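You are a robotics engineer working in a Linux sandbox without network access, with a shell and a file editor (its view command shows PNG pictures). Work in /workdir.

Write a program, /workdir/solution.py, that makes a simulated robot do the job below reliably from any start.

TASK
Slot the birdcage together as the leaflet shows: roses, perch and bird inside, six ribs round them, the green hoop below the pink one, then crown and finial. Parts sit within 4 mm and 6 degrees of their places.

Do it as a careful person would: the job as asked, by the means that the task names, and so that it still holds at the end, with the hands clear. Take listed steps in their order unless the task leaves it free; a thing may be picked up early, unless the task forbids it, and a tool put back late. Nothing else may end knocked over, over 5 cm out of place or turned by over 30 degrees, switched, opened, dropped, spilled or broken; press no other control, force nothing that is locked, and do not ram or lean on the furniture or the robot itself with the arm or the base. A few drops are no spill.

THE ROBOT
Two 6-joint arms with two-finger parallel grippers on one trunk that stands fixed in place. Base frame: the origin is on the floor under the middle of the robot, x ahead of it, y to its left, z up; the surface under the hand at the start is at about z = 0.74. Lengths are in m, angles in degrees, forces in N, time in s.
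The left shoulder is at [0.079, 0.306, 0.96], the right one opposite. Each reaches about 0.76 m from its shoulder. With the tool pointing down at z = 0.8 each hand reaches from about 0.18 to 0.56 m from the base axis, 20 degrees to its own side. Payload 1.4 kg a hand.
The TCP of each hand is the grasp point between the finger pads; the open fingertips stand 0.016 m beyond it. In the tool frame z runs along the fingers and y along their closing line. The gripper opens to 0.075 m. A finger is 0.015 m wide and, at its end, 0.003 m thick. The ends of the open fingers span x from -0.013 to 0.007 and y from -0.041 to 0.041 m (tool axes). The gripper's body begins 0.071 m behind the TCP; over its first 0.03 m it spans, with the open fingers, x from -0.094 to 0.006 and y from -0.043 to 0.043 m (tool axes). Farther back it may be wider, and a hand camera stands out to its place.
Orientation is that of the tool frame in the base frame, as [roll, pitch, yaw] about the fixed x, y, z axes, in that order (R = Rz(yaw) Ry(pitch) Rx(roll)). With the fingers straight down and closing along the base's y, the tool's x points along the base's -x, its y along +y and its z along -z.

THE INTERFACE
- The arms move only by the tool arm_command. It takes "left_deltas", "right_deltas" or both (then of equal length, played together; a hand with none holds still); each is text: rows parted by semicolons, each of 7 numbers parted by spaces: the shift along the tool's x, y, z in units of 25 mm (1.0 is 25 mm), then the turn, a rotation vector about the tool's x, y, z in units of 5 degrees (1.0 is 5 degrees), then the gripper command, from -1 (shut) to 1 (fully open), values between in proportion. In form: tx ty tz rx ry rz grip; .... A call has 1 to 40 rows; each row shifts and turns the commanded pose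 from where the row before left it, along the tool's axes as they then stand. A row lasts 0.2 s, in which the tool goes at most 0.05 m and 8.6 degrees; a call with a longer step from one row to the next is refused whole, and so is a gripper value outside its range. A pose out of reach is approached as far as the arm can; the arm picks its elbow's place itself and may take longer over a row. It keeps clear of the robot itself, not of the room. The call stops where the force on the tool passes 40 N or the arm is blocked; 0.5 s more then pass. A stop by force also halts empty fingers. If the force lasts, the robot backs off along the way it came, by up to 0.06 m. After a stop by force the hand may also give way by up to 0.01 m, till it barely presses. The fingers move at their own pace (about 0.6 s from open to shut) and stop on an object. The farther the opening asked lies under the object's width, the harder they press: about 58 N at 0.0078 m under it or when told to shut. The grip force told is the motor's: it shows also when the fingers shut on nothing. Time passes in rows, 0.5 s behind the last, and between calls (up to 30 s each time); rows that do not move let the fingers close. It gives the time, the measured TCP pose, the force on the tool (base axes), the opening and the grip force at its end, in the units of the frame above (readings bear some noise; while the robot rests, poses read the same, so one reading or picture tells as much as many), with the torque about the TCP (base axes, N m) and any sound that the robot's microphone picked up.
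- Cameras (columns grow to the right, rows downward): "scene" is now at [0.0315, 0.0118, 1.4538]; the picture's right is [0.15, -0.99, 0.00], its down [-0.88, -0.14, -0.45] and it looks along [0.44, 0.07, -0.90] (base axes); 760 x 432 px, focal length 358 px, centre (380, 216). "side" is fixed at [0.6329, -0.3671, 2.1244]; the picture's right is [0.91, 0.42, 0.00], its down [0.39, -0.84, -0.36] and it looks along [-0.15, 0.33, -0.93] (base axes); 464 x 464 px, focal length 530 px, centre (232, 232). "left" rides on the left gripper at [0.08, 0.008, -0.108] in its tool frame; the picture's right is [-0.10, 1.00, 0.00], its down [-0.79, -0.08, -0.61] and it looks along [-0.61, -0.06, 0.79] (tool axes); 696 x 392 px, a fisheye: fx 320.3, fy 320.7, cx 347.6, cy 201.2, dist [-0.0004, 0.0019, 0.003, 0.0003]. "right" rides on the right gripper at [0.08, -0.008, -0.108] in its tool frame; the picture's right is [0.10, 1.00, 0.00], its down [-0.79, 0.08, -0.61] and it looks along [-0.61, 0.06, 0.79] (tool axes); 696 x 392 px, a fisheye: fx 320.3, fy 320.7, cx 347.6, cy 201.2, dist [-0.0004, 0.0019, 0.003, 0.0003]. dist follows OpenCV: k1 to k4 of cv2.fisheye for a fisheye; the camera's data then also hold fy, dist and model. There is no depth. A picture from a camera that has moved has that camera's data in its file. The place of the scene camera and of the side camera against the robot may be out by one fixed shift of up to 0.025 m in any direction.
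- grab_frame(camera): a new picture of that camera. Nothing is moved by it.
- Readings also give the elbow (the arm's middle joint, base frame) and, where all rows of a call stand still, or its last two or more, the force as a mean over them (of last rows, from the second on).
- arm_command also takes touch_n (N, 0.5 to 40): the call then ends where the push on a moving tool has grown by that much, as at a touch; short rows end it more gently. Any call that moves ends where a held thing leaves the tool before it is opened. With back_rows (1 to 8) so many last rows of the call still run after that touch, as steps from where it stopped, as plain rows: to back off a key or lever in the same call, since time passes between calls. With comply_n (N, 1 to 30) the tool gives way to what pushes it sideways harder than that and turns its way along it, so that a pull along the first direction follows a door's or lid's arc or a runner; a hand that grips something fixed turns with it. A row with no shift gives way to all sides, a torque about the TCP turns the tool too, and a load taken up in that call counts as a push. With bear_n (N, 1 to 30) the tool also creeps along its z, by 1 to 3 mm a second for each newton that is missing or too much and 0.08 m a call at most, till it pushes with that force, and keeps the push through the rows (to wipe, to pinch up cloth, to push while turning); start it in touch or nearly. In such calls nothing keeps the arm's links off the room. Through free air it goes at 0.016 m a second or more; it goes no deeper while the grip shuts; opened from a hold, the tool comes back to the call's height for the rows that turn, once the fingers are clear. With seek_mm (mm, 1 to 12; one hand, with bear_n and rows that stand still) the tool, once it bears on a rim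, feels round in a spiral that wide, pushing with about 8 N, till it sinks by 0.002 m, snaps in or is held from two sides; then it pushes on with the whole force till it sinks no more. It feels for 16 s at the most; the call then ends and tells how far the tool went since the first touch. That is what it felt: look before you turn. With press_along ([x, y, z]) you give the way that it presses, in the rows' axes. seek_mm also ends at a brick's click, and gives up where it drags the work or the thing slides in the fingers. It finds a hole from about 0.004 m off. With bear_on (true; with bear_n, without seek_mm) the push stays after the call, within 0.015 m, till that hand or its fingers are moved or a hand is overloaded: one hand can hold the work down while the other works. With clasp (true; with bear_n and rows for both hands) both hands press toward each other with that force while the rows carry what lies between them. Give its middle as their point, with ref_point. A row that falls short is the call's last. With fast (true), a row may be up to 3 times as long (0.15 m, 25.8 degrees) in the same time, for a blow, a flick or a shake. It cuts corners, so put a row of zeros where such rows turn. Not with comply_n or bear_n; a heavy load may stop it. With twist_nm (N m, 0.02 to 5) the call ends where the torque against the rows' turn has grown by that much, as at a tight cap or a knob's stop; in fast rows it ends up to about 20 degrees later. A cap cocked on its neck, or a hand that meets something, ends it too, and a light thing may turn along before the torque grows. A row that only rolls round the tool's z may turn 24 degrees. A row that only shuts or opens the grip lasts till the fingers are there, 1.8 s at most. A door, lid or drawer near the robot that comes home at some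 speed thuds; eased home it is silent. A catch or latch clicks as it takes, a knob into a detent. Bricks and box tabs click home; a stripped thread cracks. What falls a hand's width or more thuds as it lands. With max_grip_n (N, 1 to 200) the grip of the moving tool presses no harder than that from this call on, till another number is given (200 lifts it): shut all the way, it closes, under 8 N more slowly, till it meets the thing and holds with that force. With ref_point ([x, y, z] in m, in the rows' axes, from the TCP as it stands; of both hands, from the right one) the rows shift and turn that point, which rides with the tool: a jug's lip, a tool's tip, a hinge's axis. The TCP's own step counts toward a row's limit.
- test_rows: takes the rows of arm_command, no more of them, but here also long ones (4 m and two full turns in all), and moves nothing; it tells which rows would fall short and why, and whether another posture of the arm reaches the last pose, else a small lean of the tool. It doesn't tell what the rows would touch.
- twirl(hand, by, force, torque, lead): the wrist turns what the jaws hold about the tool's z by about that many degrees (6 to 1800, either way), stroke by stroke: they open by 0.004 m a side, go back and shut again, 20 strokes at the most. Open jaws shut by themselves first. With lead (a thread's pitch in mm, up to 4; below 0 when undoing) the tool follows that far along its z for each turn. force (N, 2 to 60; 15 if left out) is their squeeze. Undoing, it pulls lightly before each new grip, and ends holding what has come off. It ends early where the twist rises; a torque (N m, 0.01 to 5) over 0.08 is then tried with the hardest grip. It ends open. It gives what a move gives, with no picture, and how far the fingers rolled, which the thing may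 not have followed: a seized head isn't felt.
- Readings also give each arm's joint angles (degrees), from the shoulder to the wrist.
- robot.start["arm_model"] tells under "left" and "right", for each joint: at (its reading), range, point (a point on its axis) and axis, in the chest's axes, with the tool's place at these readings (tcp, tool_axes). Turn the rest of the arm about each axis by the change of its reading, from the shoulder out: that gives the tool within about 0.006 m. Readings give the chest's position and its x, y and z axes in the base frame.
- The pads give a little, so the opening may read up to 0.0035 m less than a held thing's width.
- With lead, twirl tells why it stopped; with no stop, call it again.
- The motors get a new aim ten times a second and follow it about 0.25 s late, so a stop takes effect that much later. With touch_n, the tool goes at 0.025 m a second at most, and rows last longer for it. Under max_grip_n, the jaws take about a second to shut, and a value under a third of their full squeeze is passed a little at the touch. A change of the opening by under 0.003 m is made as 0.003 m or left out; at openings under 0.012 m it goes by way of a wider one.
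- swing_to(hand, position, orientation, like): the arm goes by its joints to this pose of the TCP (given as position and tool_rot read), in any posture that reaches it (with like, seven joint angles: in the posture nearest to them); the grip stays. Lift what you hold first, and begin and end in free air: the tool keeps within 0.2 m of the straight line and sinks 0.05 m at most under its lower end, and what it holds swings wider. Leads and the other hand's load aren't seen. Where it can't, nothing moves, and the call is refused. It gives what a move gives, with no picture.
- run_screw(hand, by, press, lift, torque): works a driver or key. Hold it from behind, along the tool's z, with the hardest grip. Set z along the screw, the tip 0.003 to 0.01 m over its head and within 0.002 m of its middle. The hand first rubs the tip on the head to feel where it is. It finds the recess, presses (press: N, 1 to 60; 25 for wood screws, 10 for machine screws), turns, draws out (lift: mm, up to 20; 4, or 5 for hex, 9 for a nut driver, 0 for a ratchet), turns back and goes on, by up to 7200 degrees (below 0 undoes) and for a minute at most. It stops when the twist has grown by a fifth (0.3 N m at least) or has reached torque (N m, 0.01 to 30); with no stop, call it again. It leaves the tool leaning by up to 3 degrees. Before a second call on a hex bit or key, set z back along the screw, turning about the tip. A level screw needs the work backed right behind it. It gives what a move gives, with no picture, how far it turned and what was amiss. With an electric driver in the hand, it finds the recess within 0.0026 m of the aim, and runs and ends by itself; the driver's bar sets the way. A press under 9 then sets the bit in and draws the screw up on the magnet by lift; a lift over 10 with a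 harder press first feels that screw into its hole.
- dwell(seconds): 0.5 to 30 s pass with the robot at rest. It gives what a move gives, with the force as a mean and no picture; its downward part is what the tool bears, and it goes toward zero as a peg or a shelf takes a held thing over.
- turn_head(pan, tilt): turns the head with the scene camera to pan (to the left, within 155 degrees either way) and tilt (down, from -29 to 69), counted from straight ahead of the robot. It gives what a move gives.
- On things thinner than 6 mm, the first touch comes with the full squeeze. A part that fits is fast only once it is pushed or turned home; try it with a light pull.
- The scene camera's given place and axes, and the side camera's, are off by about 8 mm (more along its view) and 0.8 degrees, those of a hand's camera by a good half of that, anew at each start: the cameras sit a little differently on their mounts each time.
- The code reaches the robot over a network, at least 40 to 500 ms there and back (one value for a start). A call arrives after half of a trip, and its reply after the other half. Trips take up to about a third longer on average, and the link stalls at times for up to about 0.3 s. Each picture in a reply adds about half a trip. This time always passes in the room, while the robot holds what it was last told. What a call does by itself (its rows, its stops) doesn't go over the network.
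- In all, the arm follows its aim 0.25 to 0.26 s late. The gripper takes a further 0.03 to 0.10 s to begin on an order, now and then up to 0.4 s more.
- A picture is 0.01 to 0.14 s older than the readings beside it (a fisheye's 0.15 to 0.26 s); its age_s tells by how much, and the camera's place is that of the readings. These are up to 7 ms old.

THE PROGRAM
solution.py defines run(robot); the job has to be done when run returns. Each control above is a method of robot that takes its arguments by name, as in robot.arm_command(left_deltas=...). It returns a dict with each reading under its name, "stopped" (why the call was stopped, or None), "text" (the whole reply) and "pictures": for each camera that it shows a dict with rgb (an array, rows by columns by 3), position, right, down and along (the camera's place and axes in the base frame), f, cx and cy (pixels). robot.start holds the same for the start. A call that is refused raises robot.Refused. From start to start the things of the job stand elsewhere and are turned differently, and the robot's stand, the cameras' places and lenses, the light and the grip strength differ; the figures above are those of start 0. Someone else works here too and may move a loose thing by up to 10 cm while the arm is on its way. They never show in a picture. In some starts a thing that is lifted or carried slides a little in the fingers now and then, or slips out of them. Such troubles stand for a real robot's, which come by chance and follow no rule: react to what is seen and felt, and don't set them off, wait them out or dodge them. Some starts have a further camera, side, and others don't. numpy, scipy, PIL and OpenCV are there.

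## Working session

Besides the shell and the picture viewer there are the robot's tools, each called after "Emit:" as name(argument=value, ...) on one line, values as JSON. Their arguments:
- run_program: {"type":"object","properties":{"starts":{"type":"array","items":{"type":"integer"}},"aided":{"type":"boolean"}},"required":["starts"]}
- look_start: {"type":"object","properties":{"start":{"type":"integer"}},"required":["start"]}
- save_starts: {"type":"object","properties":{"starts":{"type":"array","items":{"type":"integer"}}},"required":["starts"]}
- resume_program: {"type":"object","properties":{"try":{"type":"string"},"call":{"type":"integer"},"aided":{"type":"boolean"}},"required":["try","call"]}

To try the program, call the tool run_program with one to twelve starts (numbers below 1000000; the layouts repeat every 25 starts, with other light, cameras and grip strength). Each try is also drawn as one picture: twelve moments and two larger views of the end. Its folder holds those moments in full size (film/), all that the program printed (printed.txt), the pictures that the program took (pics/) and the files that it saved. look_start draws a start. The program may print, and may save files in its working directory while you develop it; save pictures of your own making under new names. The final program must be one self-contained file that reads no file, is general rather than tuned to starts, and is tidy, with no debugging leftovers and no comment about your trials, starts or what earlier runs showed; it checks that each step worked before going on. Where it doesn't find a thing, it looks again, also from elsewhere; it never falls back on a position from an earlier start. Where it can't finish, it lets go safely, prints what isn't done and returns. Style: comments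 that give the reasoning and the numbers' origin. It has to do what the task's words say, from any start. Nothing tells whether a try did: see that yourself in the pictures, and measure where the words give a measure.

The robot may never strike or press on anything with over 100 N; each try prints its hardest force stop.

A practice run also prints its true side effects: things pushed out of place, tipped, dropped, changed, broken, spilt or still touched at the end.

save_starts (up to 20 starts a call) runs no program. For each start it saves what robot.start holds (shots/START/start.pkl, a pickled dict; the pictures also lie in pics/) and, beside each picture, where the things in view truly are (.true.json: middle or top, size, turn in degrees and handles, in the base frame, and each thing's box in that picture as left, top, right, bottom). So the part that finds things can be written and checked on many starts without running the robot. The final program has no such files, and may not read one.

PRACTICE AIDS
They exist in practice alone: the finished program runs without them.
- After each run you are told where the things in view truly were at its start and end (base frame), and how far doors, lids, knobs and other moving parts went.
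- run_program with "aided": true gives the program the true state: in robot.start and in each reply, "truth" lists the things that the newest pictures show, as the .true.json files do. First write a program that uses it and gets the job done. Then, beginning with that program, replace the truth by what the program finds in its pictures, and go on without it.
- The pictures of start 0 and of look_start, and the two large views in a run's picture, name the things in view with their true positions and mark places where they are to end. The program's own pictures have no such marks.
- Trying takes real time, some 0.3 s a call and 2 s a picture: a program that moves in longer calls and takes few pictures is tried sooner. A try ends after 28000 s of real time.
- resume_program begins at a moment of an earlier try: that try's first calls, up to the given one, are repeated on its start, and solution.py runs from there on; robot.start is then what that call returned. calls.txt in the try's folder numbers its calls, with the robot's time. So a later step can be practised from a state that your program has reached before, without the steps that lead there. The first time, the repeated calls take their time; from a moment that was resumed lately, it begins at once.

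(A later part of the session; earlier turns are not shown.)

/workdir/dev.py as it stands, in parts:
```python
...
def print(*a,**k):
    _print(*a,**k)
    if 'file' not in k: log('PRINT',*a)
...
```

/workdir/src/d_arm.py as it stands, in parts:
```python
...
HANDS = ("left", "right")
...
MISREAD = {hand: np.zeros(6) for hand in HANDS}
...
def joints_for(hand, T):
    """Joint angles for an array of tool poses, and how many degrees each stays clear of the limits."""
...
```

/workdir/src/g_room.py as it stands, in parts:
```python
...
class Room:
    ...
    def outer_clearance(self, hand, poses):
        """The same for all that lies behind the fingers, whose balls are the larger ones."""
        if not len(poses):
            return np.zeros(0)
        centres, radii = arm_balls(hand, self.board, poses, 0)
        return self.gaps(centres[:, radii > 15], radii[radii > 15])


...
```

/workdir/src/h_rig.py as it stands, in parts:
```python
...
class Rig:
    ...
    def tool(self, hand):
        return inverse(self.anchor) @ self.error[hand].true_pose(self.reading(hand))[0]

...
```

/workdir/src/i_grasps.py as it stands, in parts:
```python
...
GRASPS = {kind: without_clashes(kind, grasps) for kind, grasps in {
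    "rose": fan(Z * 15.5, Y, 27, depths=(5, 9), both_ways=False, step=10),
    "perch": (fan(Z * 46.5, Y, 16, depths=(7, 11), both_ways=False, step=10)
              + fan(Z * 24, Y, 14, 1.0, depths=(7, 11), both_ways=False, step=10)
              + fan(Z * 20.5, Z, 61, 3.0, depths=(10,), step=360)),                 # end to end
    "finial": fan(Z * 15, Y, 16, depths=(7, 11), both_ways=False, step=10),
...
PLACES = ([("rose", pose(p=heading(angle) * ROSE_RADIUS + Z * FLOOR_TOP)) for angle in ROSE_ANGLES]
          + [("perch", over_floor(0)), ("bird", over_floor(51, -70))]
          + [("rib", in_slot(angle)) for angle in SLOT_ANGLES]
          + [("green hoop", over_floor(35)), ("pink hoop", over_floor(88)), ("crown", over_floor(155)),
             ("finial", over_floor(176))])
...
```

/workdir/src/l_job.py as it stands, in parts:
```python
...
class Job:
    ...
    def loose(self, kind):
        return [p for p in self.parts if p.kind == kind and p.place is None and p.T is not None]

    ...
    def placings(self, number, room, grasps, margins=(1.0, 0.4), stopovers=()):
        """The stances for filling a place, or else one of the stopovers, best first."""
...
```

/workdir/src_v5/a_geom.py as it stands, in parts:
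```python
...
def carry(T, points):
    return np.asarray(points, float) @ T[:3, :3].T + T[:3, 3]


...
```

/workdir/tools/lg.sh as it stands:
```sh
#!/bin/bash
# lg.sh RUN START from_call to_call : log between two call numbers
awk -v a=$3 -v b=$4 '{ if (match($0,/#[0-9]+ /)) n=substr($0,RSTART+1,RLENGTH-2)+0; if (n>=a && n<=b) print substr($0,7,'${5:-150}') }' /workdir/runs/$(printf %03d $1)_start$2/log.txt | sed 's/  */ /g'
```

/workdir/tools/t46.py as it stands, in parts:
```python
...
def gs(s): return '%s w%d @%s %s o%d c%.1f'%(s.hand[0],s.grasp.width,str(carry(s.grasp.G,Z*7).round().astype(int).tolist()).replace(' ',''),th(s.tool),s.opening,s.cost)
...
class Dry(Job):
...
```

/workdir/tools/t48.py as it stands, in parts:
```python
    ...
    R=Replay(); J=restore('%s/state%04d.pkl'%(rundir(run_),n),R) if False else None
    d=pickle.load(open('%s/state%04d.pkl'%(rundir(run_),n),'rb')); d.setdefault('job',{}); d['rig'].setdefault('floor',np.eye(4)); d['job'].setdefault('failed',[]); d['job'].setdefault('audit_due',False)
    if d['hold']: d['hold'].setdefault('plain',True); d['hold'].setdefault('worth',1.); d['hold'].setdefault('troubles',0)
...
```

```bash
cd /workdir && sed -n "386,500p" runs/018_start59/log.txt | grep -v "shot" | cut -c7-170 | sed 's/  */ /g'; echo; for s in 63 65 79; do n=$(grep -n "r w14 @\[2," runs/018_start$s/log.txt | grep insert| head -1 | cut -d: -f1); echo == $s; sed -n "$n,+45p" runs/018_start$s/log.txt | grep -E "measure|push|verify" | cut -c7-170 | sed 's/  */ /g'; done
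```

```text
 insert r w14 @[2, -2, 73] 59/59/r-9 open 32 c1.4
 #250 arm r 13 F [-1. -1. 0.] w 13.3/50N 
 #251 arm l 15 F [-1. 2. 0.] w 22.3/0N 
 =watch True 36/-75/r-6 [ 13. 60. 157.]
 =measure sup 0.58 dP [ 0.1 0.1 -1. 0.4 1. 0.3] tip [-1.8 -1. ] h 29.0 lean [-0.6 0.6 -0.9]
 #254 arm r 2 {'touch_n': 15.0} F [-1. -1. 0.] w 13.3/50N 
 #255 arm r 1 F [-0. -0. 1.] w 13.3/50N 
 #256 arm r 1 F [-2. -0. 1.] w 13.3/50N 
 =measure sup 0.57 dP [-0.3 0.1 0.5 0.6 0.7 0.4] tip [0.2 0.8] h 19.5 lean [-0.4 0.4 -0.5]
 push 19.54
 #259 arm r 13 F [-0. -1. 3.] w 13.3/50N 
 #260 arm r 3 F [-2. -2. 6.] w 13.3/50N 
 #261 arm r 8 F [-2. -0. 2.] w 13.3/50N 
 #262 arm r 3 F [-1. 0. -0.] w 13.3/50N 
 =measure sup 0.58 dP [ 1.2 0.4 -4.4 0.4 3. 0.5] tip [0.2 0.3] h 22.8 lean [-1.5 0.7 -0.3]
 push 22.80
 #265 arm r 14 F [ 0. -1. 4.] w 13.3/50N 
 #266 arm r 20 F [-1. -1. 4.] w 13.3/50N 
 #267 arm r 3 F [-2. -1. 6.] w 13.5/50N 
 #268 arm r 8 F [-1. -1. 5.] w 13.3/50N 
 #269 arm r 4 F [ 0. -1. 0.] w 13.3/50N 
 =measure sup 0.59 dP [ 2.5 0.2 -5.6 0.6 4.2 0.4] tip [-0.9 0.7] h 23.3 lean [-3.3 1.2 -0.1]
 #272 arm r 4 {'touch_n': 15.0} F [-2. 1. 1.] w 13.3/50N 
 #273 arm r 1 F [-0. -0. 1.] w 13.3/50N 
 =measure sup 0.58 dP [-1.1 0. 1.4 0.6 -0.2 0.2] tip [1. 0.1] h 20.5 lean [ 0.2 -0. -0.5]
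 #276 arm r 1 {'touch_n': 15.0} F [-0. 0. -3.] w 13.3/50N 
 #277 arm r 1 F [-0. 1. 0.] w 13.3/50N 
 #278 arm r 1 F [-1. 0. -2.] w 13.3/50N 
 =measure sup 0.63 dP [ 1.6 0. -0.8 -0.1 0. 0.1] tip [-0.7 -2. ] h 19.9 lean [0.2 0.3 0.1]
 push 19.85
 #281 arm r 13 F [1. 0. 1.] w 13.3/51N 
 #282 arm r 20 F [2. 0. 0.] w 13.3/50N 
 #283 arm r 2 F [-1. 1. -1.] w 13.3/50N 
 =measure sup 0.62 dP [ 0. 0.2 -0.5 0.4 0.2 0.3] tip [1. 0.8] h 19.3 lean [0.9 0.5 0.5]
 push 19.29
 #286 arm r 12 F [3. 1. 0.] w 13.5/50N 
 #287 arm r 20 F [ 0. -1. 4.] w 13.5/51N 
 #288 arm r 2 F [ 2. 0. -2.] w 13.5/51N 
 =measure sup 0.58 dP [-0.1 -0.3 -1.2 0.5 1. -0.1] tip [0.9 1.1] h 19.1 lean [0.9 0.4 0.5]
 #291 arm r 1 {'touch_n': 15.0} F [ 2. 1. -0.] w 13.5/50N 
 =measure sup 0.60 dP [-0.1 -0. 0.2 0.1 -0.1 0. ] tip [-0.6 0.4] h 20.5 lean [0.4 0. 0. ]
 push 20.48
 #294 arm r 13 F [0. 0. 2.] w 13.5/50N 
 #295 arm r 20 F [ 0. -1. 3.] w 13.5/50N 
 #296 arm r 2 F [-0. 1. -1.] w 13.5/50N 
 =measure sup 0.60 dP [ 0.3 -0.2 -1.3 0. 0.6 -0.2] tip [1. 0.7] h 20.2 lean [ 0.1 -0.5 0.4]
 #299 arm r 1 {'touch_n': 15.0} F [ 1. -1. -1.] w 13.5/50N 
 #300 arm r 1 F [ 0. -0. 0.] w 13.5/50N 
 #301 arm r 1 F [-2. 1. 1.] w 13.5/50N 
 =measure sup 0.60 dP [0. 0.1 0.2 0.4 0.2 0.2] tip [ 1.9 -0.1] h 21.3 lean [ 0. -0.3 -0.7]
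 push 21.32
 #304 arm r 13 F [-0. -0. 2.] w 13.5/50N 
 #305 arm r 20 F [2. 0. 1.] w 13.5/50N 
 #306 arm r 2 F [ 2. 0. -2.] w 13.5/49N 
 =measure sup 0.58 dP [-0.2 0.3 -0.7 -0.2 0.4 0.1] tip [-0.1 1.2] h 22.0 lean [ 0.5 -0.2 -0.1]
 #309 arm r 3 F [-1. 0. -1.] w 13.5/50N 
PRINT Trying again, as the rib doesn't go into its place
 pass_on [state 309] t=581
 =measure sup 0.61 dP [ 1.5 -0.1 -1.5 0.2 0.3 0.1] tip [-0.8 -0.3] h 33.0 lean [ 0.3 -0. -0.2]
 insert r w14 @[2, 0, 72] 70/64/r-9 open 32 c3.6
 #311 arm r 1 F [-1. 1. -1.] w 13.5/50N 
 #312 arm l 4 F [-1. 2. 2.] w 22.3/0N 
 =watch True 36/-75/r-6 [-72. 19. 145.]
 =measure sup 0.62 dP [-0.2 0. 0.8 -1.3 -0.3 -0.5] tip [ 0.1 -0.2] h 29.9 lean [ 0.1 -0. 1.6]
 #315 arm r 2 {'touch_n': 15.0} F [ 1. -0. 1.] w 13.5/50N 
 #316 arm r 1 F [-2. -0. 1.] w 13.5/50N 
 #317 arm r 1 F [ 0. -1. -1.] w 13.5/50N 
 =measure sup 0.62 dP [-0.1 -0.1 -0.1 -1.3 -0.1 -0.5] tip [-0.1 -0.7] h 19.3 lean [-0.1 0. 1.2]
 push 19.32
 #320 arm r 12 F [ 1. 0. -0.] w 13.5/50N 
 #321 arm r 20 F [ 0. -0. 3.] w 13.5/50N 
 #322 arm r 2 F [-1. 1. 0.] w 13.5/50N 
 =measure sup 0.62 dP [ 0.2 -0.1 -1. -0.4 0.9 -0.2] tip [1.5 1.5] h 19.7 lean [-0.2 0.4 1.6]
 #325 arm r 2 {'touch_n': 15.0} F [ 0. 0. -2.] w 13.5/50N 
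 #326 arm r 1 F [-1. 1. 0.] w 13.5/50N 
 #327 arm r 1 F [1. 0. 0.] w 13.5/50N 
 =measure sup 0.64 dP [ 0. -0. -0.2 -0.2 -0. -0.1] tip [0.9 0.1] h 21.3 lean [ 0.1 -0.1 0.3]
 push 21.33
 #330 arm r 13 F [ 2. 1. -1.] w 13.5/50N 
 #331 arm r 3 F [ 1. -0. 0.] w 13.5/50N 
 #332 arm r 3 F [-1. -2. 3.] w 13.5/50N 

== 63
 =measure sup 0.56 dP [-0.4 0.3 1.4 0. -0.7 0.4] tip [-0.3 1.4] h 28.2 lean [ 0.8 0.1 -0.2]
 =measure sup 0.55 dP [-0.2 0.1 0.9 -0.1 -0.4 0. ] tip [0.7 0.1] h 19.2 lean [ 0.2 -0.3 -0.2]
 push 19.17
 =measure sup 0.55 dP [ 0.7 0.3 -1.3 0. 1.6 0.3] tip [-0.5 -0.6] h 0.5 lean [-0.9 0.8 -0.4]
 =verify rib off [1. 0.5]
 =measure sup 0.96 dP [-0.1 0.1 -0.6 0.4 0.3 0.2] [-13.4 236.9 47.5] tilt 0.2 yaw -179.9
== 65
 =measure sup 0.62 dP [-0.3 0.4 1.4 -1.2 -0.9 -0.3] tip [0.9 0.8] h 28.6 lean [ 1. -0.2 1.5]
 =measure sup 0.64 dP [ 0. 0.1 0.1 -0.2 -0.1 -0. ] tip [-0.5 -0.4] h 20.0 lean [-0. 0.2 0.2]
 push 20.04
 =measure sup 0.58 dP [ 0.5 0.5 -1.4 0.1 1.1 0.4] tip [ 0. -0.2] h 2.2 lean [-0.6 0.5 -0.1]
 =measure sup 0.28 dP [ 0.6 0. -1.1 0.1 0.6 0.1] tip [-0.4 0.5] h 0.7 lean [-0.3 0.3 0. ]
 =verify rib off [0.4 0.6]
 =measure sup 0.75 dP [ 0.6 -0.3 -1.1 1.6 0.9 0.1] [-11.2 191.9 44.9] tilt 0.8 yaw 179.7
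== 79
 =measure sup 0.64 dP [-0.3 0.1 -0. -0.2 0.3 -0. ] tip [-2.4 -2.3] h 29.4 lean [-0.1 0.5 0.2]
 =measure sup 0.61 dP [-0.3 0.1 0.7 -0.4 -0.2 -0.1] tip [0.5 0.8] h 19.4 lean [ 0.2 -0. 0.4]
 push 19.36
 =measure sup 0.61 dP [ 1.1 0.2 -2.5 -0.2 1.9 0. ] tip [-0.4 0.5] h 17.7 lean [-0.8 1. 0.4]
 =measure sup 0.62 dP [ 0. 0. 0. -0.2 0. -0.1] tip [-0.5 0.6] h 20.2 lean [-0.8 1. 0.7]
 push 20.16
 =measure sup 0.61 dP [ 0.4 -0. -1. -0. 0.7 -0.1] tip [-0.3 0.3] h 2.6 lean [-1. 1.4 0.7]
 =measure sup 0.61 dP [ 0.3 -0. -0.1 -0.1 0.3 -0.1] tip [0.1 0.9] h 0.2 lean [ 0. -0. 0.4]
 =verify rib off [0.6 3.4]
```

```bash
cd /workdir && export OMP_NUM_THREADS=1 OPENBLAS_NUM_THREADS=1 && cat > /tmp/q3.py <<'E'
exec(open('/workdir/tools/t46.py').read().split("if __name__")[0])
for n in [int(a) for a in sys.argv[1:]]:
    DICE=np.random.default_rng(n); J=Dry(n); MISREAD.update({h:np.zeros(6) for h in HANDS})
    for num in range(5):
        p=J.loose(PLACES[num][0])[0]; p.T,p.place=PLACES[num][1],num
    print('layout',n,J.rig.board[:2,3])
    p=J.loose('rib')[-1]
    for first in (None,5):
        if first: p.T,p.place=PLACES[5][1],5
        room=J.room()
        for m in (1.0,0.4):
            pl=J.placings(6,room,GRASPS['rib'],[m]); seen=set(); print(' first',first,'margin',m)
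            for s in pl:
                key=(s.hand,s.grasp.width,round(carry(s.grasp.G,Z*7)[2]/20))
                if key not in seen: seen.add(key); print('     ',gs(s),joints_for(s.hand,room.board@s.tool)[0].round(), 'outer %.0f'%room.outer_clearance(s.hand,s.tool[None])[0])
E
python /tmp/q3.py 1 18 3 19 13 2>&1 | cut -c1-200
```

```text
1 {'left': array([ 1.,  0., -0.,  1.,  1.,  1.]), 'right': array([ 0., -0., -1.,  0.,  1.,  0.])}
layout 1 [486.04 -77.54]
 first None margin 1.0
      r w4 @[-6,0,115] 30/-30/r-5 o22 c1.9 [ 27.  46.  61.  56. -25.  54.] outer 30
      l w4 @[-5,0,115] 45/-30/r-7 o22 c2.7 [-42.  52.  58.  26.   8.  -8.] outer 30
      l w4 @[1,0,96] 75/-30/r-10 o22 c4.0 [-44.  47.  98. -39.  13.  -3.] outer 25
      r w4 @[1,0,96] 75/-30/r-10 o22 c4.3 [ 39.  39. 105. -17. -65.  34.] outer 25
      r w14 @[1,-1,73] 60/60/r-9 o32 c6.6 [ 11.  34. 109. -12.  40. -29.] outer 30
      r w4 @[-35,0,144] 30/-30/r-5 o22 c8.2 [ 30.  42.  62.  61. -26.  57.] outer 30
      l w4 @[-34,0,144] 45/-30/r-7 o22 c8.3 [-43.  43.  67.  25.   9.  -9.] outer 30
      r w12 @[2,-9,56] 60/60/r-9 o30 c8.7 [ 10.  36. 111. -16.  41. -30.] outer 30
      r w18 @[5,-9,20] 60/60/r-9 o36 c13.1 [ 10.  42. 111. -21.  41. -30.] outer 3
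 first None margin 0.4
      r w4 @[-6,0,115] 30/-30/r-5 o22 c1.9 [ 27.  46.  61.  56. -25.  54.] outer 30
      l w4 @[-5,0,115] 45/-30/r-7 o22 c2.7 [-42.  52.  58.  26.   8.  -8.] outer 30
      l w4 @[1,0,96] 75/-30/r-10 o22 c4.0 [-44.  47.  98. -39.  13.  -3.] outer 25
      r w4 @[1,0,96] 75/-30/r-10 o22 c4.3 [ 39.  39. 105. -17. -65.  34.] outer 25
      r w14 @[1,-1,73] 60/60/r-9 o32 c6.6 [ 11.  34. 109. -12.  40. -29.] outer 30
      r w4 @[-35,0,144] 30/-30/r-5 o22 c8.2 [ 30.  42.  62.  61. -26.  57.] outer 30
      l w4 @[-34,0,144] 45/-30/r-7 o22 c8.3 [-43.  43.  67.  25.   9.  -9.] outer 30
      r w12 @[2,-9,56] 60/60/r-9 o30 c8.7 [ 10.  36. 111. -16.  41. -30.] outer 30
      r w18 @[5,-9,20] 60/60/r-9 o36 c9.1 [ 10.  42. 111. -21.  41. -30.] outer 3
      r w4 @[-34,0,151] 45/-30/r7 o22 c14.1 [  43.   35.   90.   39.  -43. -113.] outer 30
 first 5 margin 1.0
      r w4 @[-6,0,115] 30/-30/r-5 o22 c2.9 [ 27.  46.  61.  56. -25.  54.] outer 10
      r w14 @[1,-1,73] 60/60/r-9 o32 c6.6 [ 11.  34. 109. -12.  40. -29.] outer 30
      r w12 @[2,-9,56] 60/60/r-9 o30 c8.7 [ 10.  36. 111. -16.  41. -30.] outer 30
      r w18 @[5,-9,20] 60/60/r-9 o36 c13.1 [ 10.  42. 111. -21.  41. -30.] outer 3
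 first 5 margin 0.4
      r w4 @[-6,0,115] 30/-30/r-5 o22 c2.9 [ 27.  46.  61.  56. -25.  54.] outer 10
      r w14 @[1,-1,73] 60/60/r-9 o32 c6.6 [ 11.  34. 109. -12.  40. -29.] outer 30
      r w12 @[2,-9,56] 60/60/r-9 o30 c8.7 [ 10.  36. 111. -16.  41. -30.] outer 30
      r w18 @[5,-9,20] 60/60/r-9 o36 c9.1 [ 10.  42. 111. -21.  41. -30.] outer 3
18 {'left': array([ 1.,  3., -4.,  4.,  3.,  7.]), 'right': array([ 1.,  2., -2.,  4.,  1.,  3.])}
layout 18 [483.7  -33.39]
 first None margin 1.0
      r w4 @[-5,0,115] 45/-30/r-7 o22 c2.3 [ 36.  45.  67.  47. -41.  59.] outer 30
      l w4 @[-5,0,115] 45/-30/r-7 o22 c2.3 [-39.  44.  73.  19.   6.  -6.] outer 30
      l w4 @[1,0,96] 75/-30/r-10 o22 c4.0 [-40.  42. 108. -45.   9.  -2.] outer 25
      r w4 @[1,0,96] 75/-30/r-10 o22 c4.5 [ 43.  44.  94.  -5. -68.  41.] outer 25
      r w14 @[1,-1,73] 60/60/r-9 o32 c6.6 [ 17.  35. 107. -15.  36. -24.] outer 30
      l w4 @[-34,0,144] 45/-30/r-7 o22 c8.3 [-39.  36.  80.  20.   6.  -6.] outer 30
      r w4 @[-34,0,144] 45/-30/r-7 o22 c8.5 [ 39.  42.  65.  54. -42.  63.] outer 30
      r w12 @[2,-9,56] 60/60/r-9 o30 c8.7 [ 16.  37. 110. -18.  36. -25.] outer 30
      r w4 @[-34,0,151] 45/-30/r7 o22 c11.5 [  47.   42.   77.   49.  -44. -107.] outer 30
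      r w18 @[5,-9,20] 60/60/r-9 o36 c13.1 [ 16.  43. 110. -24.  37. -25.] outer 3
 first None margin 0.4
      r w4 @[-5,0,115] 45/-30/r-7 o22 c2.3 [ 36.  45.  67.  47. -41.  59.] outer 30
      l w4 @[-5,0,115] 45/-30/r-7 o22 c2.3 [-39.  44.  73.  19.   6.  -6.] outer 30
      l w4 @[1,0,96] 75/-30/r-10 o22 c4.0 [-40.  42. 108. -45.   9.  -2.] outer 25
      r w4 @[1,0,96] 75/-30/r-10 o22 c4.5 [ 43.  44.  94.  -5. -68.  41.] outer 25
      r w14 @[1,-1,73] 60/60/r-9 o32 c6.6 [ 17.  35. 107. -15.  36. -24.] outer 30
      l w4 @[-34,0,144] 45/-30/r-7 o22 c8.3 [-39.  36.  80.  20.   6.  -6.] outer 30
      r w4 @[-34,0,144] 45/-30/r-7 o22 c8.5 [ 39.  42.  65.  54. -42.  63.] outer 30
      r w12 @[2,-9,56] 60/60/r-9 o30 c8.7 [ 16.  37. 110. -18.  36. -25.] outer 30
      r w18 @[5,-9,20] 60/60/r-9 o36 c9.1 [ 16.  43. 110. -24.  37. -25.] outer 3
      r w4 @[-34,0,151] 45/-30/r7 o22 c11.5 [  47.   42.   77.   49.  -44. -107.] outer 30
 first 5 margin 1.0
      r w4 @[-6,0,115] 30/-30/r-5 o22 c4.5 [ 32.  53.  48.  64. -26.  59.] outer 10
      r w14 @[1,-1,73] 60/60/r-9 o32 c6.6 [ 17.  35. 107. -15.  36. -24.] outer 30
      r w12 @[2,-9,56] 60/60/r-9 o30 c8.7 [ 16.  37. 110. -18.  36. -25.] outer 30
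      r w18 @[5,-9,20] 60/60/r-9 o36 c13.1 [ 16.  43. 110. -24.  37. -25.] outer 3
 first 5 margin 0.4
      r w4 @[-6,0,115] 30/-30/r-5 o22 c4.5 [ 32.  53.  48.  64. -26.  59.] outer 10
      r w14 @[1,-1,73] 60/60/r-9 o32 c6.6 [ 17.  35. 107. -15.  36. -24.] outer 30
      r w12 @[2,-9,56] 60/60/r-9 o30 c8.7 [ 16.  37. 110. -18.  36. -25.] outer 30
      r w18 @[5,-9,20] 60/60/r-9 o36 c9.1 [ 16.  43. 110. -24.  37. -25.] outer 3
3 {'left': array([-0., -1., -1., -1., -1.,  8.]), 'right': array([-0.,  0., -2., -1., -1.,  1.])}
layout 3 [541.12 -87.67]
 first None margin 1.0
      r w4 @[-5,0,115] 45/-30/r-7 o22 c2.5 [ 27.  49.  61.  42. -37.  48.] outer 30
      l w4 @[1,0,96] 75/-30/r-10 o22 c4.0 [-40.  55.  81. -31.  10.  -3.] outer 25
      r w4 @[1,0,96] 75/-30/r-10 o22 c4.2 [ 33.  46.  94. -19. -60.  28.] outer 25
      l w4 @[-4,0,115] 60/-30/r-9 o22 c4.3 [-40.  55.  63.   3.   8.  -5.] outer 30
      r w14 @[1,-1,73] 60/60/r-9 o32 c6.6 [  9.  44.  91.  -2.  42. -32.] outer 30
      r w4 @[-34,0,144] 45/-30/r-7 o22 c8.5 [ 30.  45.  62.  47. -38.  51.] outer 30
      r w12 @[2,-9,56] 60/60/r-9 o30 c8.7 [  8.  45.  94.  -5.  43. -33.] outer 30
      l w4 @[-32,0,144] 60/-30/r-9 o22 c10.3 [-41.  46.  73.   2.   9.  -5.] outer 30
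      r w18 @[5,-9,20] 60/60/r-9 o36 c13.1 [  8.  50.  93. -10.  43. -33.] outer 3
 first None margin 0.4
      r w4 @[-5,0,115] 45/-30/r-7 o22 c2.5 [ 27.  49.  61.  42. -37.  48.] outer 30
      l w4 @[1,0,96] 75/-30/r-10 o22 c4.0 [-40.  55.  81. -31.  10.  -3.] outer 25
      r w4 @[1,0,96] 75/-30/r-10 o22 c4.2 [ 33.  46.  94. -19. -60.  28.] outer 25
      l w4 @[-4,0,115] 60/-30/r-9 o22 c4.3 [-40.  55.  63.   3.   8.  -5.] outer 30
      r w14 @[1,-1,73] 60/60/r-9 o32 c6.6 [  9.  44.  91.  -2.  42. -32.] outer 30
      r w4 @[-34,0,144] 45/-30/r-7 o22 c8.5 [ 30.  45.  62.  47. -38.  51.] outer 30
      r w12 @[2,-9,56] 60/60/r-9 o30 c8.7 [  8.  45.  94.  -5.  43. -33.] outer 30
      r w18 @[5,-9,20] 60/60/r-9 o36 c9.1 [  8.  50.  93. -10.  43. -33.] outer 3
      l w4 @[-32,0,144] 60/-30/r-9 o22 c10.3 [-41.  46.  73.   2.   9.  -5.] outer 30
 first 5 margin 1.0
      r w14 @[1,-1,73] 60/60/r-9 o32 c6.6 [  9.  44.  91.  -2.  42. -32.] outer 30
      r w12 @[2,-9,56] 60/60/r-9 o30 c8.7 [  8.  45.  94.  -5.  43. -33.] outer 30
      r w18 @[5,-9,20] 60/60/r-9 o36 c13.1 [  8.  50.  93. -10.  43. -33.] outer 3
 first 5 margin 0.4
      r w14 @[1,-1,73] 60/60/r-9 o32 c6.6 [  9.  44.  91.  -2.  42. -32.] outer 30
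      r w12 @[2,-9,56] 60/60/r-9 o30 c8.7 [  8.  45.  94.  -5.  43. -33.] outer 30
      r w18 @[5,-9,20] 60/60/r-9 o36 c9.1 [  8.  50.  93. -10.  43. -33.] outer 3
19 {'left': array([ 0.,  0., -2.,  2.,  1.,  1.]), 'right': array([ 0.,  3., -4.,  7.,  1., -3.])}
layout 19 [533.89  22.98]
 first None margin 1.0
      l w4 @[-5,0,115] 45/-30/r-7 o22 c2.3 [-30.  46.  69.  20.  -0.   0.] outer 30
      l w4 @[1,0,96] 75/-30/r-10 o22 c4.0 [-30.  43. 105. -44.  -0.   0.] outer 25
      r w4 @[1,0,96] 75/-30/r-10 o22 c4.5 [ 44.  60.  63.  11. -68.  42.] outer 25
      r w4 @[-2,0,116] 75/-30/r-10 o22 c5.3 [ 44.  58.  62.  14. -68.  43.] outer 30
      r w14 @[1,-1,73] 60/60/r-9 o32 c6.6 [ 22.  48.  86.  -7.  32. -21.] outer 30
      l w4 @[-34,0,144] 45/-30/r-7 o22 c8.3 [-30.  38.  77.  21.  -0.   0.] outer 30
      r w12 @[2,-9,56] 60/60/r-9 o30 c8.7 [ 21.  48.  88. -10.  33. -22.] outer 30
      r w4 @[-31,0,145] 75/-30/r-10 o22 c11.5 [ 47.  55.  60.  26. -70.  49.] outer 30
      r w4 @[-35,0,151] 60/-30/r9 o22 c12.6 [  49.   63.   49.   50.  -58. -110.] outer 30
      r w18 @[5,-9,20] 60/60/r-9 o36 c13.1 [ 21.  53.  88. -15.  33. -22.] outer 3
 first None margin 0.4
      l w4 @[-5,0,115] 45/-30/r-7 o22 c2.3 [-30.  46.  69.  20.  -0.   0.] outer 30
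      l w4 @[1,0,96] 75/-30/r-10 o22 c4.0 [-30.  43. 105. -44.  -0.   0.] outer 25
      r w4 @[1,0,96] 75/-30/r-10 o22 c4.5 [ 44.  60.  63.  11. -68.  42.] outer 25
      r w4 @[-2,0,116] 75/-30/r-10 o22 c5.3 [ 44.  58.  62.  14. -68.  43.] outer 30
      r w14 @[1,-1,73] 60/60/r-9 o32 c6.6 [ 22.  48.  86.  -7.  32. -21.] outer 30
      l w4 @[-34,0,144] 45/-30/r-7 o22 c8.3 [-30.  38.  77.  21.  -0.   0.] outer 30
      r w12 @[2,-9,56] 60/60/r-9 o30 c8.7 [ 21.  48.  88. -10.  33. -22.] outer 30
      r w18 @[5,-9,20] 60/60/r-9 o36 c9.1 [ 21.  53.  88. -15.  33. -22.] outer 3
      r w4 @[-31,0,145] 75/-30/r-10 o22 c11.5 [ 47.  55.  60.  26. -70.  49.] outer 30
      r w4 @[-35,0,151] 60/-30/r9 o22 c12.6 [  49.   63.   49.   50.  -58. -110.] outer 30
 first 5 margin 1.0
      r w14 @[1,-1,73] 60/60/r-9 o32 c6.6 [ 22.  48.  86.  -7.  32. -21.] outer 30
      r w12 @[2,-9,56] 60/60/r-9 o30 c8.7 [ 21.  48.  88. -10.  33. -22.] outer 30
      r w18 @[5,-9,20] 60/60/r-9 o36 c13.1 [ 21.  53.  88. -15.  33. -22.] outer 3
 first 5 margin 0.4
      r w14 @[1,-1,73] 60/60/r-9 o32 c6.6 [ 22.  48.  86.  -7.  32. -21.] outer 30
      r w12 @[2,-9,56] 60/60/r-9 o30 c8.7 [ 21.  48.  88. -10.  33. -22.] outer 30
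      r w18 @[5,-9,20] 60/60/r-9 o36 c9.1 [ 21.  53.  88. -15.  33. -22.] outer 3
13 {'left': array([ 1., -1.,  3., -2., -1.,  1.]), 'right': array([-0.,  4., -6.,  8., -1., -1.])}
layout 13 [ 490.48 -139.23]
 first None margin 1.0
      r w4 @[-6,0,115] 30/-30/r-5 o22 c1.7 [ 20.  39.  73.  48. -23.  46.] outer 30
      r w4 @[-5,0,95] 15/-30/r-3 o22 c2.2 [ 16.  52.  52.  65. -11.  45.] outer 30
      l w4 @[1,0,96] 75/-30/r-10 o22 c4.0 [-48.  55.  81. -30.  18.  -5.] outer 25
      l w4 @[-4,0,115] 60/-30/r-9 o22 c4.4 [-48.  55.  63.   4.  15.  -9.] outer 30
      r w14 @[1,-1,73] 60/60/r-9 o32 c6.6 [  3.  34. 107.  -4.  47. -38.] outer 30
      r w4 @[-35,0,144] 30/-30/r-5 o22 c7.8 [ 23.  34.  74.  53. -24.  49.] outer 30
      r w12 @[2,-9,56] 60/60/r-9 o30 c8.7 [  2.  36. 109.  -7.  48. -39.] outer 30
      l w4 @[-32,0,144] 60/-30/r-9 o22 c10.3 [-49.  46.  72.   3.  16. -10.] outer 30
      r w18 @[5,-9,20] 60/60/r-9 o36 c13.1 [  1.  41. 109. -13.  48. -39.] outer 3
 first None margin 0.4
      r w4 @[-6,0,115] 30/-30/r-5 o22 c1.7 [ 20.  39.  73.  48. -23.  46.] outer 30
      r w4 @[-5,0,95] 15/-30/r-3 o22 c2.2 [ 16.  52.  52.  65. -11.  45.] outer 30
      l w4 @[1,0,96] 75/-30/r-10 o22 c4.0 [-48.  55.  81. -30.  18.  -5.] outer 25
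      l w4 @[-4,0,115] 60/-30/r-9 o22 c4.4 [-48.  55.  63.   4.  15.  -9.] outer 30
      r w14 @[1,-1,73] 60/60/r-9 o32 c6.6 [  3.  34. 107.  -4.  47. -38.] outer 30
      r w4 @[-35,0,144] 30/-30/r-5 o22 c7.8 [ 23.  34.  74.  53. -24.  49.] outer 30
      r w12 @[2,-9,56] 60/60/r-9 o30 c8.7 [  2.  36. 109.  -7.  48. -39.] outer 30
      r w18 @[5,-9,20] 60/60/r-9 o36 c9.1 [  1.  41. 109. -13.  48. -39.] outer 3
      l w4 @[-32,0,144] 60/-30/r-9 o22 c10.3 [-49.  46.  72.   3.  16. -10.] outer 30
      r w4 @[-36,0,151] 15/-30/r-3 o22 c12.3 [ 19.  46.  51.  74. -11.  48.] outer 30
 first 5 margin 1.0
      r w4 @[-5,0,95] 15/-30/r-3 o22 c2.4 [ 16.  52.  52.  65. -11.  45.] outer 16
      r w4 @[-6,0,115] 30/-30/r-5 o22 c2.6 [ 20.  39.  73.  48. -23.  46.] outer 10
      r w14 @[1,-1,73] 60/60/r-9 o32 c6.6 [  3.  34. 107.  -4.  47. -38.] outer 30
      r w12 @[2,-9,56] 60/60/r-9 o30 c8.7 [  2.  36. 109.  -7.  48. -39.] outer 30
      r w18 @[5,-9,20] 60/60/r-9 o36 c13.1 [  1.  41. 109. -13.  48. -39.] outer 3
 first 5 margin 0.4
      r w4 @[-5,0,95] 15/-30/r-3 o22 c2.4 [ 16.  52.  52.  65. -11.  45.] outer 16
      r w4 @[-6,0,115] 30/-30/r-5 o22 c2.6 [ 20.  39.  73.  48. -23.  46.] outer 10
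      r w14 @[1,-1,73] 60/60/r-9 o32 c6.6 [  3.  34. 107.  -4.  47. -38.] outer 30
      r w12 @[2,-9,56] 60/60/r-9 o30 c8.7 [  2.  36. 109.  -7.  48. -39.] outer 30
      r w18 @[5,-9,20] 60/60/r-9 o36 c9.1 [  1.  41. 109. -13.  48. -39.] outer 3
      r w4 @[-36,0,151] 15/-30/r-3 o22 c15.5 [ 19.  46.  51.  74. -11.  48.] outer 30
      r w4 @[-36,0,144] 15/-30/r-3 o10 c17.4 [ 19.  45.  53.  72. -11.  48.] outer 30
```

```bash
cd /workdir && export OMP_NUM_THREADS=1 OPENBLAS_NUM_THREADS=1 && (python tools/t46.py 2 4 5 6 7 8 10 11 > dry/a.txt 2>&1 &) ; sed -i "s/d\['job'\].setdefault('failed',\[\]);/d['job'].setdefault('failed',[]); d['job'].setdefault('last_pick',np.eye(4));/" tools/t48.py; ls runs/018_start62/state* | tail -22 | xargs -n1 basename | tr '\n' ' '; tools/lg.sh 18 62 470 500 170 | grep -v refit | head -60
```

```text
state0334.pkl state0342.pkl state0360.pkl state0368.pkl state0385.pkl state0391.pkl state0424.pkl state0430.pkl state0453.pkl state0460.pkl state0477.pkl state0484.pkl state0568.pkl state0661.pkl state0669.pkl state0673.pkl state0684.pkl state0700.pkl state0710.pkl state0716.pkl state0724.pkl state0742.pkl  #470 arm r 10 F [3. 1. 1.] w 53.6/54N 
 #471 arm r 3 F [ 0. -1. 5.] w 53.6/54N 
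 #472 shot 188 r [ 0.1 -0.6 0. -0.1 0. -0.1] 
 #473 shot 189 l [-0. -0. 0. -0. 0. -0.] 
 =measure sup 0.73 dP [-0.3 -0. 0.5 0.4 -0.5 0.2] tip [ 0.9 -0.4] h -0.2 lean [ 0.1 -0.5]
 #474 arm r 1 {'max_grip_n': 200} F [ 1. -0. 1.] w 72.6/0N 
 #475 arm r 4 F [-2. 0. -0.] w 72.6/0N 
 #476 shot 190 r [-0.1 0.4 -0.5 -0. 0.1 0. ] 
 #477 shot 191 l [-0. 0. 0. -0. 0. -0.] 
 =verify crown off [0.8 0.4]
FILL 14 finial t=944
 fetch [state 477] t=944
 pick finial at [-220.1 -85.3 2. ] tilt 0.0 yaw 0.0: r w16 @[-2, 0, 16] 30/150/r5 open 34 c1.6
 #478 arm r 23 F [ 0. 0. -0.] w 33.6/0N 
 #479 shot 192 r [ 1.4 -0.4 -1.6 -0. -0. 0.1] 
 =sight True [-220.5 -84.5 2. ] tilt 0.0 yaw 0.0
 #480 arm r 8 {'touch_n': 10} F [1. 1. 1.] w 33.6/0N 
 #481 arm r 1 {'max_grip_n': 7} F [-1. -0. 0.] w 15.5/6N 
 #482 arm r 1 {'max_grip_n': 200} F [ 0. -0. 1.] w 14.6/57N 
 #483 arm r 4 F [-0. 0. -1.] w 14.6/57N 
 #484 shot 193 r [ 0.2 -0.1 -0.3 0. 0. -0.1] 
 =measure sup 0.79 dP [-0.7 0.3 -0.2 -0.1 -0.4 -0.1] [-220.9 -84.4 31.5] tilt 0.4 yaw 0.1
 pass_on [state 484] t=960
 insert r w16 @[-2, 1, 16] 30/90/r5 open 34 c3.4
 #485 arm r 12 F [ 0. -1. 0.] w 14.6/57N 
 #486 arm l 3 F [ 3. -0. 0.] w 22.1/0N 
 =watch True 60/-90/r-9 [ -5. 78. 272.]
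 #487 shot 194 r [ 0.3 -0.8 1.2 -0. -0.1 -0. ] 
 #488 shot 195 l NOT LOCATED 
 =measure sup 0.91 dP [ 1.5 -0.1 -1.4 0.4 0.4 0.3] tip [ 0.1 -0.8] h 20.1 lean [0.2 0.3]
 #489 arm r 3 {'touch_n': 15.0} F [1. 1. 0.] w 14.6/57N 
 #490 arm r 1 F [ 2. 0. -1.] w 14.6/57N 
 #491 shot 196 r [ 0.1 -0.3 -0.5 -0. 0.1 0. ] 
 #492 shot 197 l NOT LOCATED 
 =measure sup 0.95 dP [ 1.1 -0.4 -1.2 0.2 0.5 0.3] tip [-0.2 0.3] h 11.2 lean [0.8 0.5]
 push 11.28
 #493 arm r 10 F [0. 0. 0.] w 14.6/57N 
 #494 arm r 2 F [ 2. -1. 4.] w 14.6/57N 
 #495 arm r 8 F [ 1. -1. 4.] w 14.6/57N 
 #496 arm r 3 F [1. 0. 0.] w 14.6/57N 
 #497 shot 198 r [-0.1 0.3 0. 0. -0. 0. ] 
 #498 shot 199 l NOT LOCATED 
 =measure sup 0.96 dP [ 1. -0.2 -0.7 0.4 1.4 0.2] tip [0.4 5.2] h 12.2 lean [3.6 0.4]
 #499 arm r 4 {'touch_n': 15.0} F [-2. -0. -0.] w 14.6/57N 
 #500 arm r 1 F [ 2. 0. -1.] w 14.6/57N 
```

```bash
cd /workdir && cat dry/a.txt | tail -60 && ps aux | grep t46 | head -3 && wc -l src/*.py
```

```text
agent    11226  0.0  0.0   4320  2652 ?        S    01:52   0:00 grep t46
   100 src/a_geom.py
    73 src/b_view.py
    83 src/c_board.py
   132 src/d_arm.py
   173 src/e_shapes.py
   264 src/f_fit.py
   206 src/g_room.py
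   195 src/h_rig.py
   195 src/i_grasps.py
   177 src/j_find.py
   213 src/k_plan.py
   761 src/l_job.py
  2572 total
```

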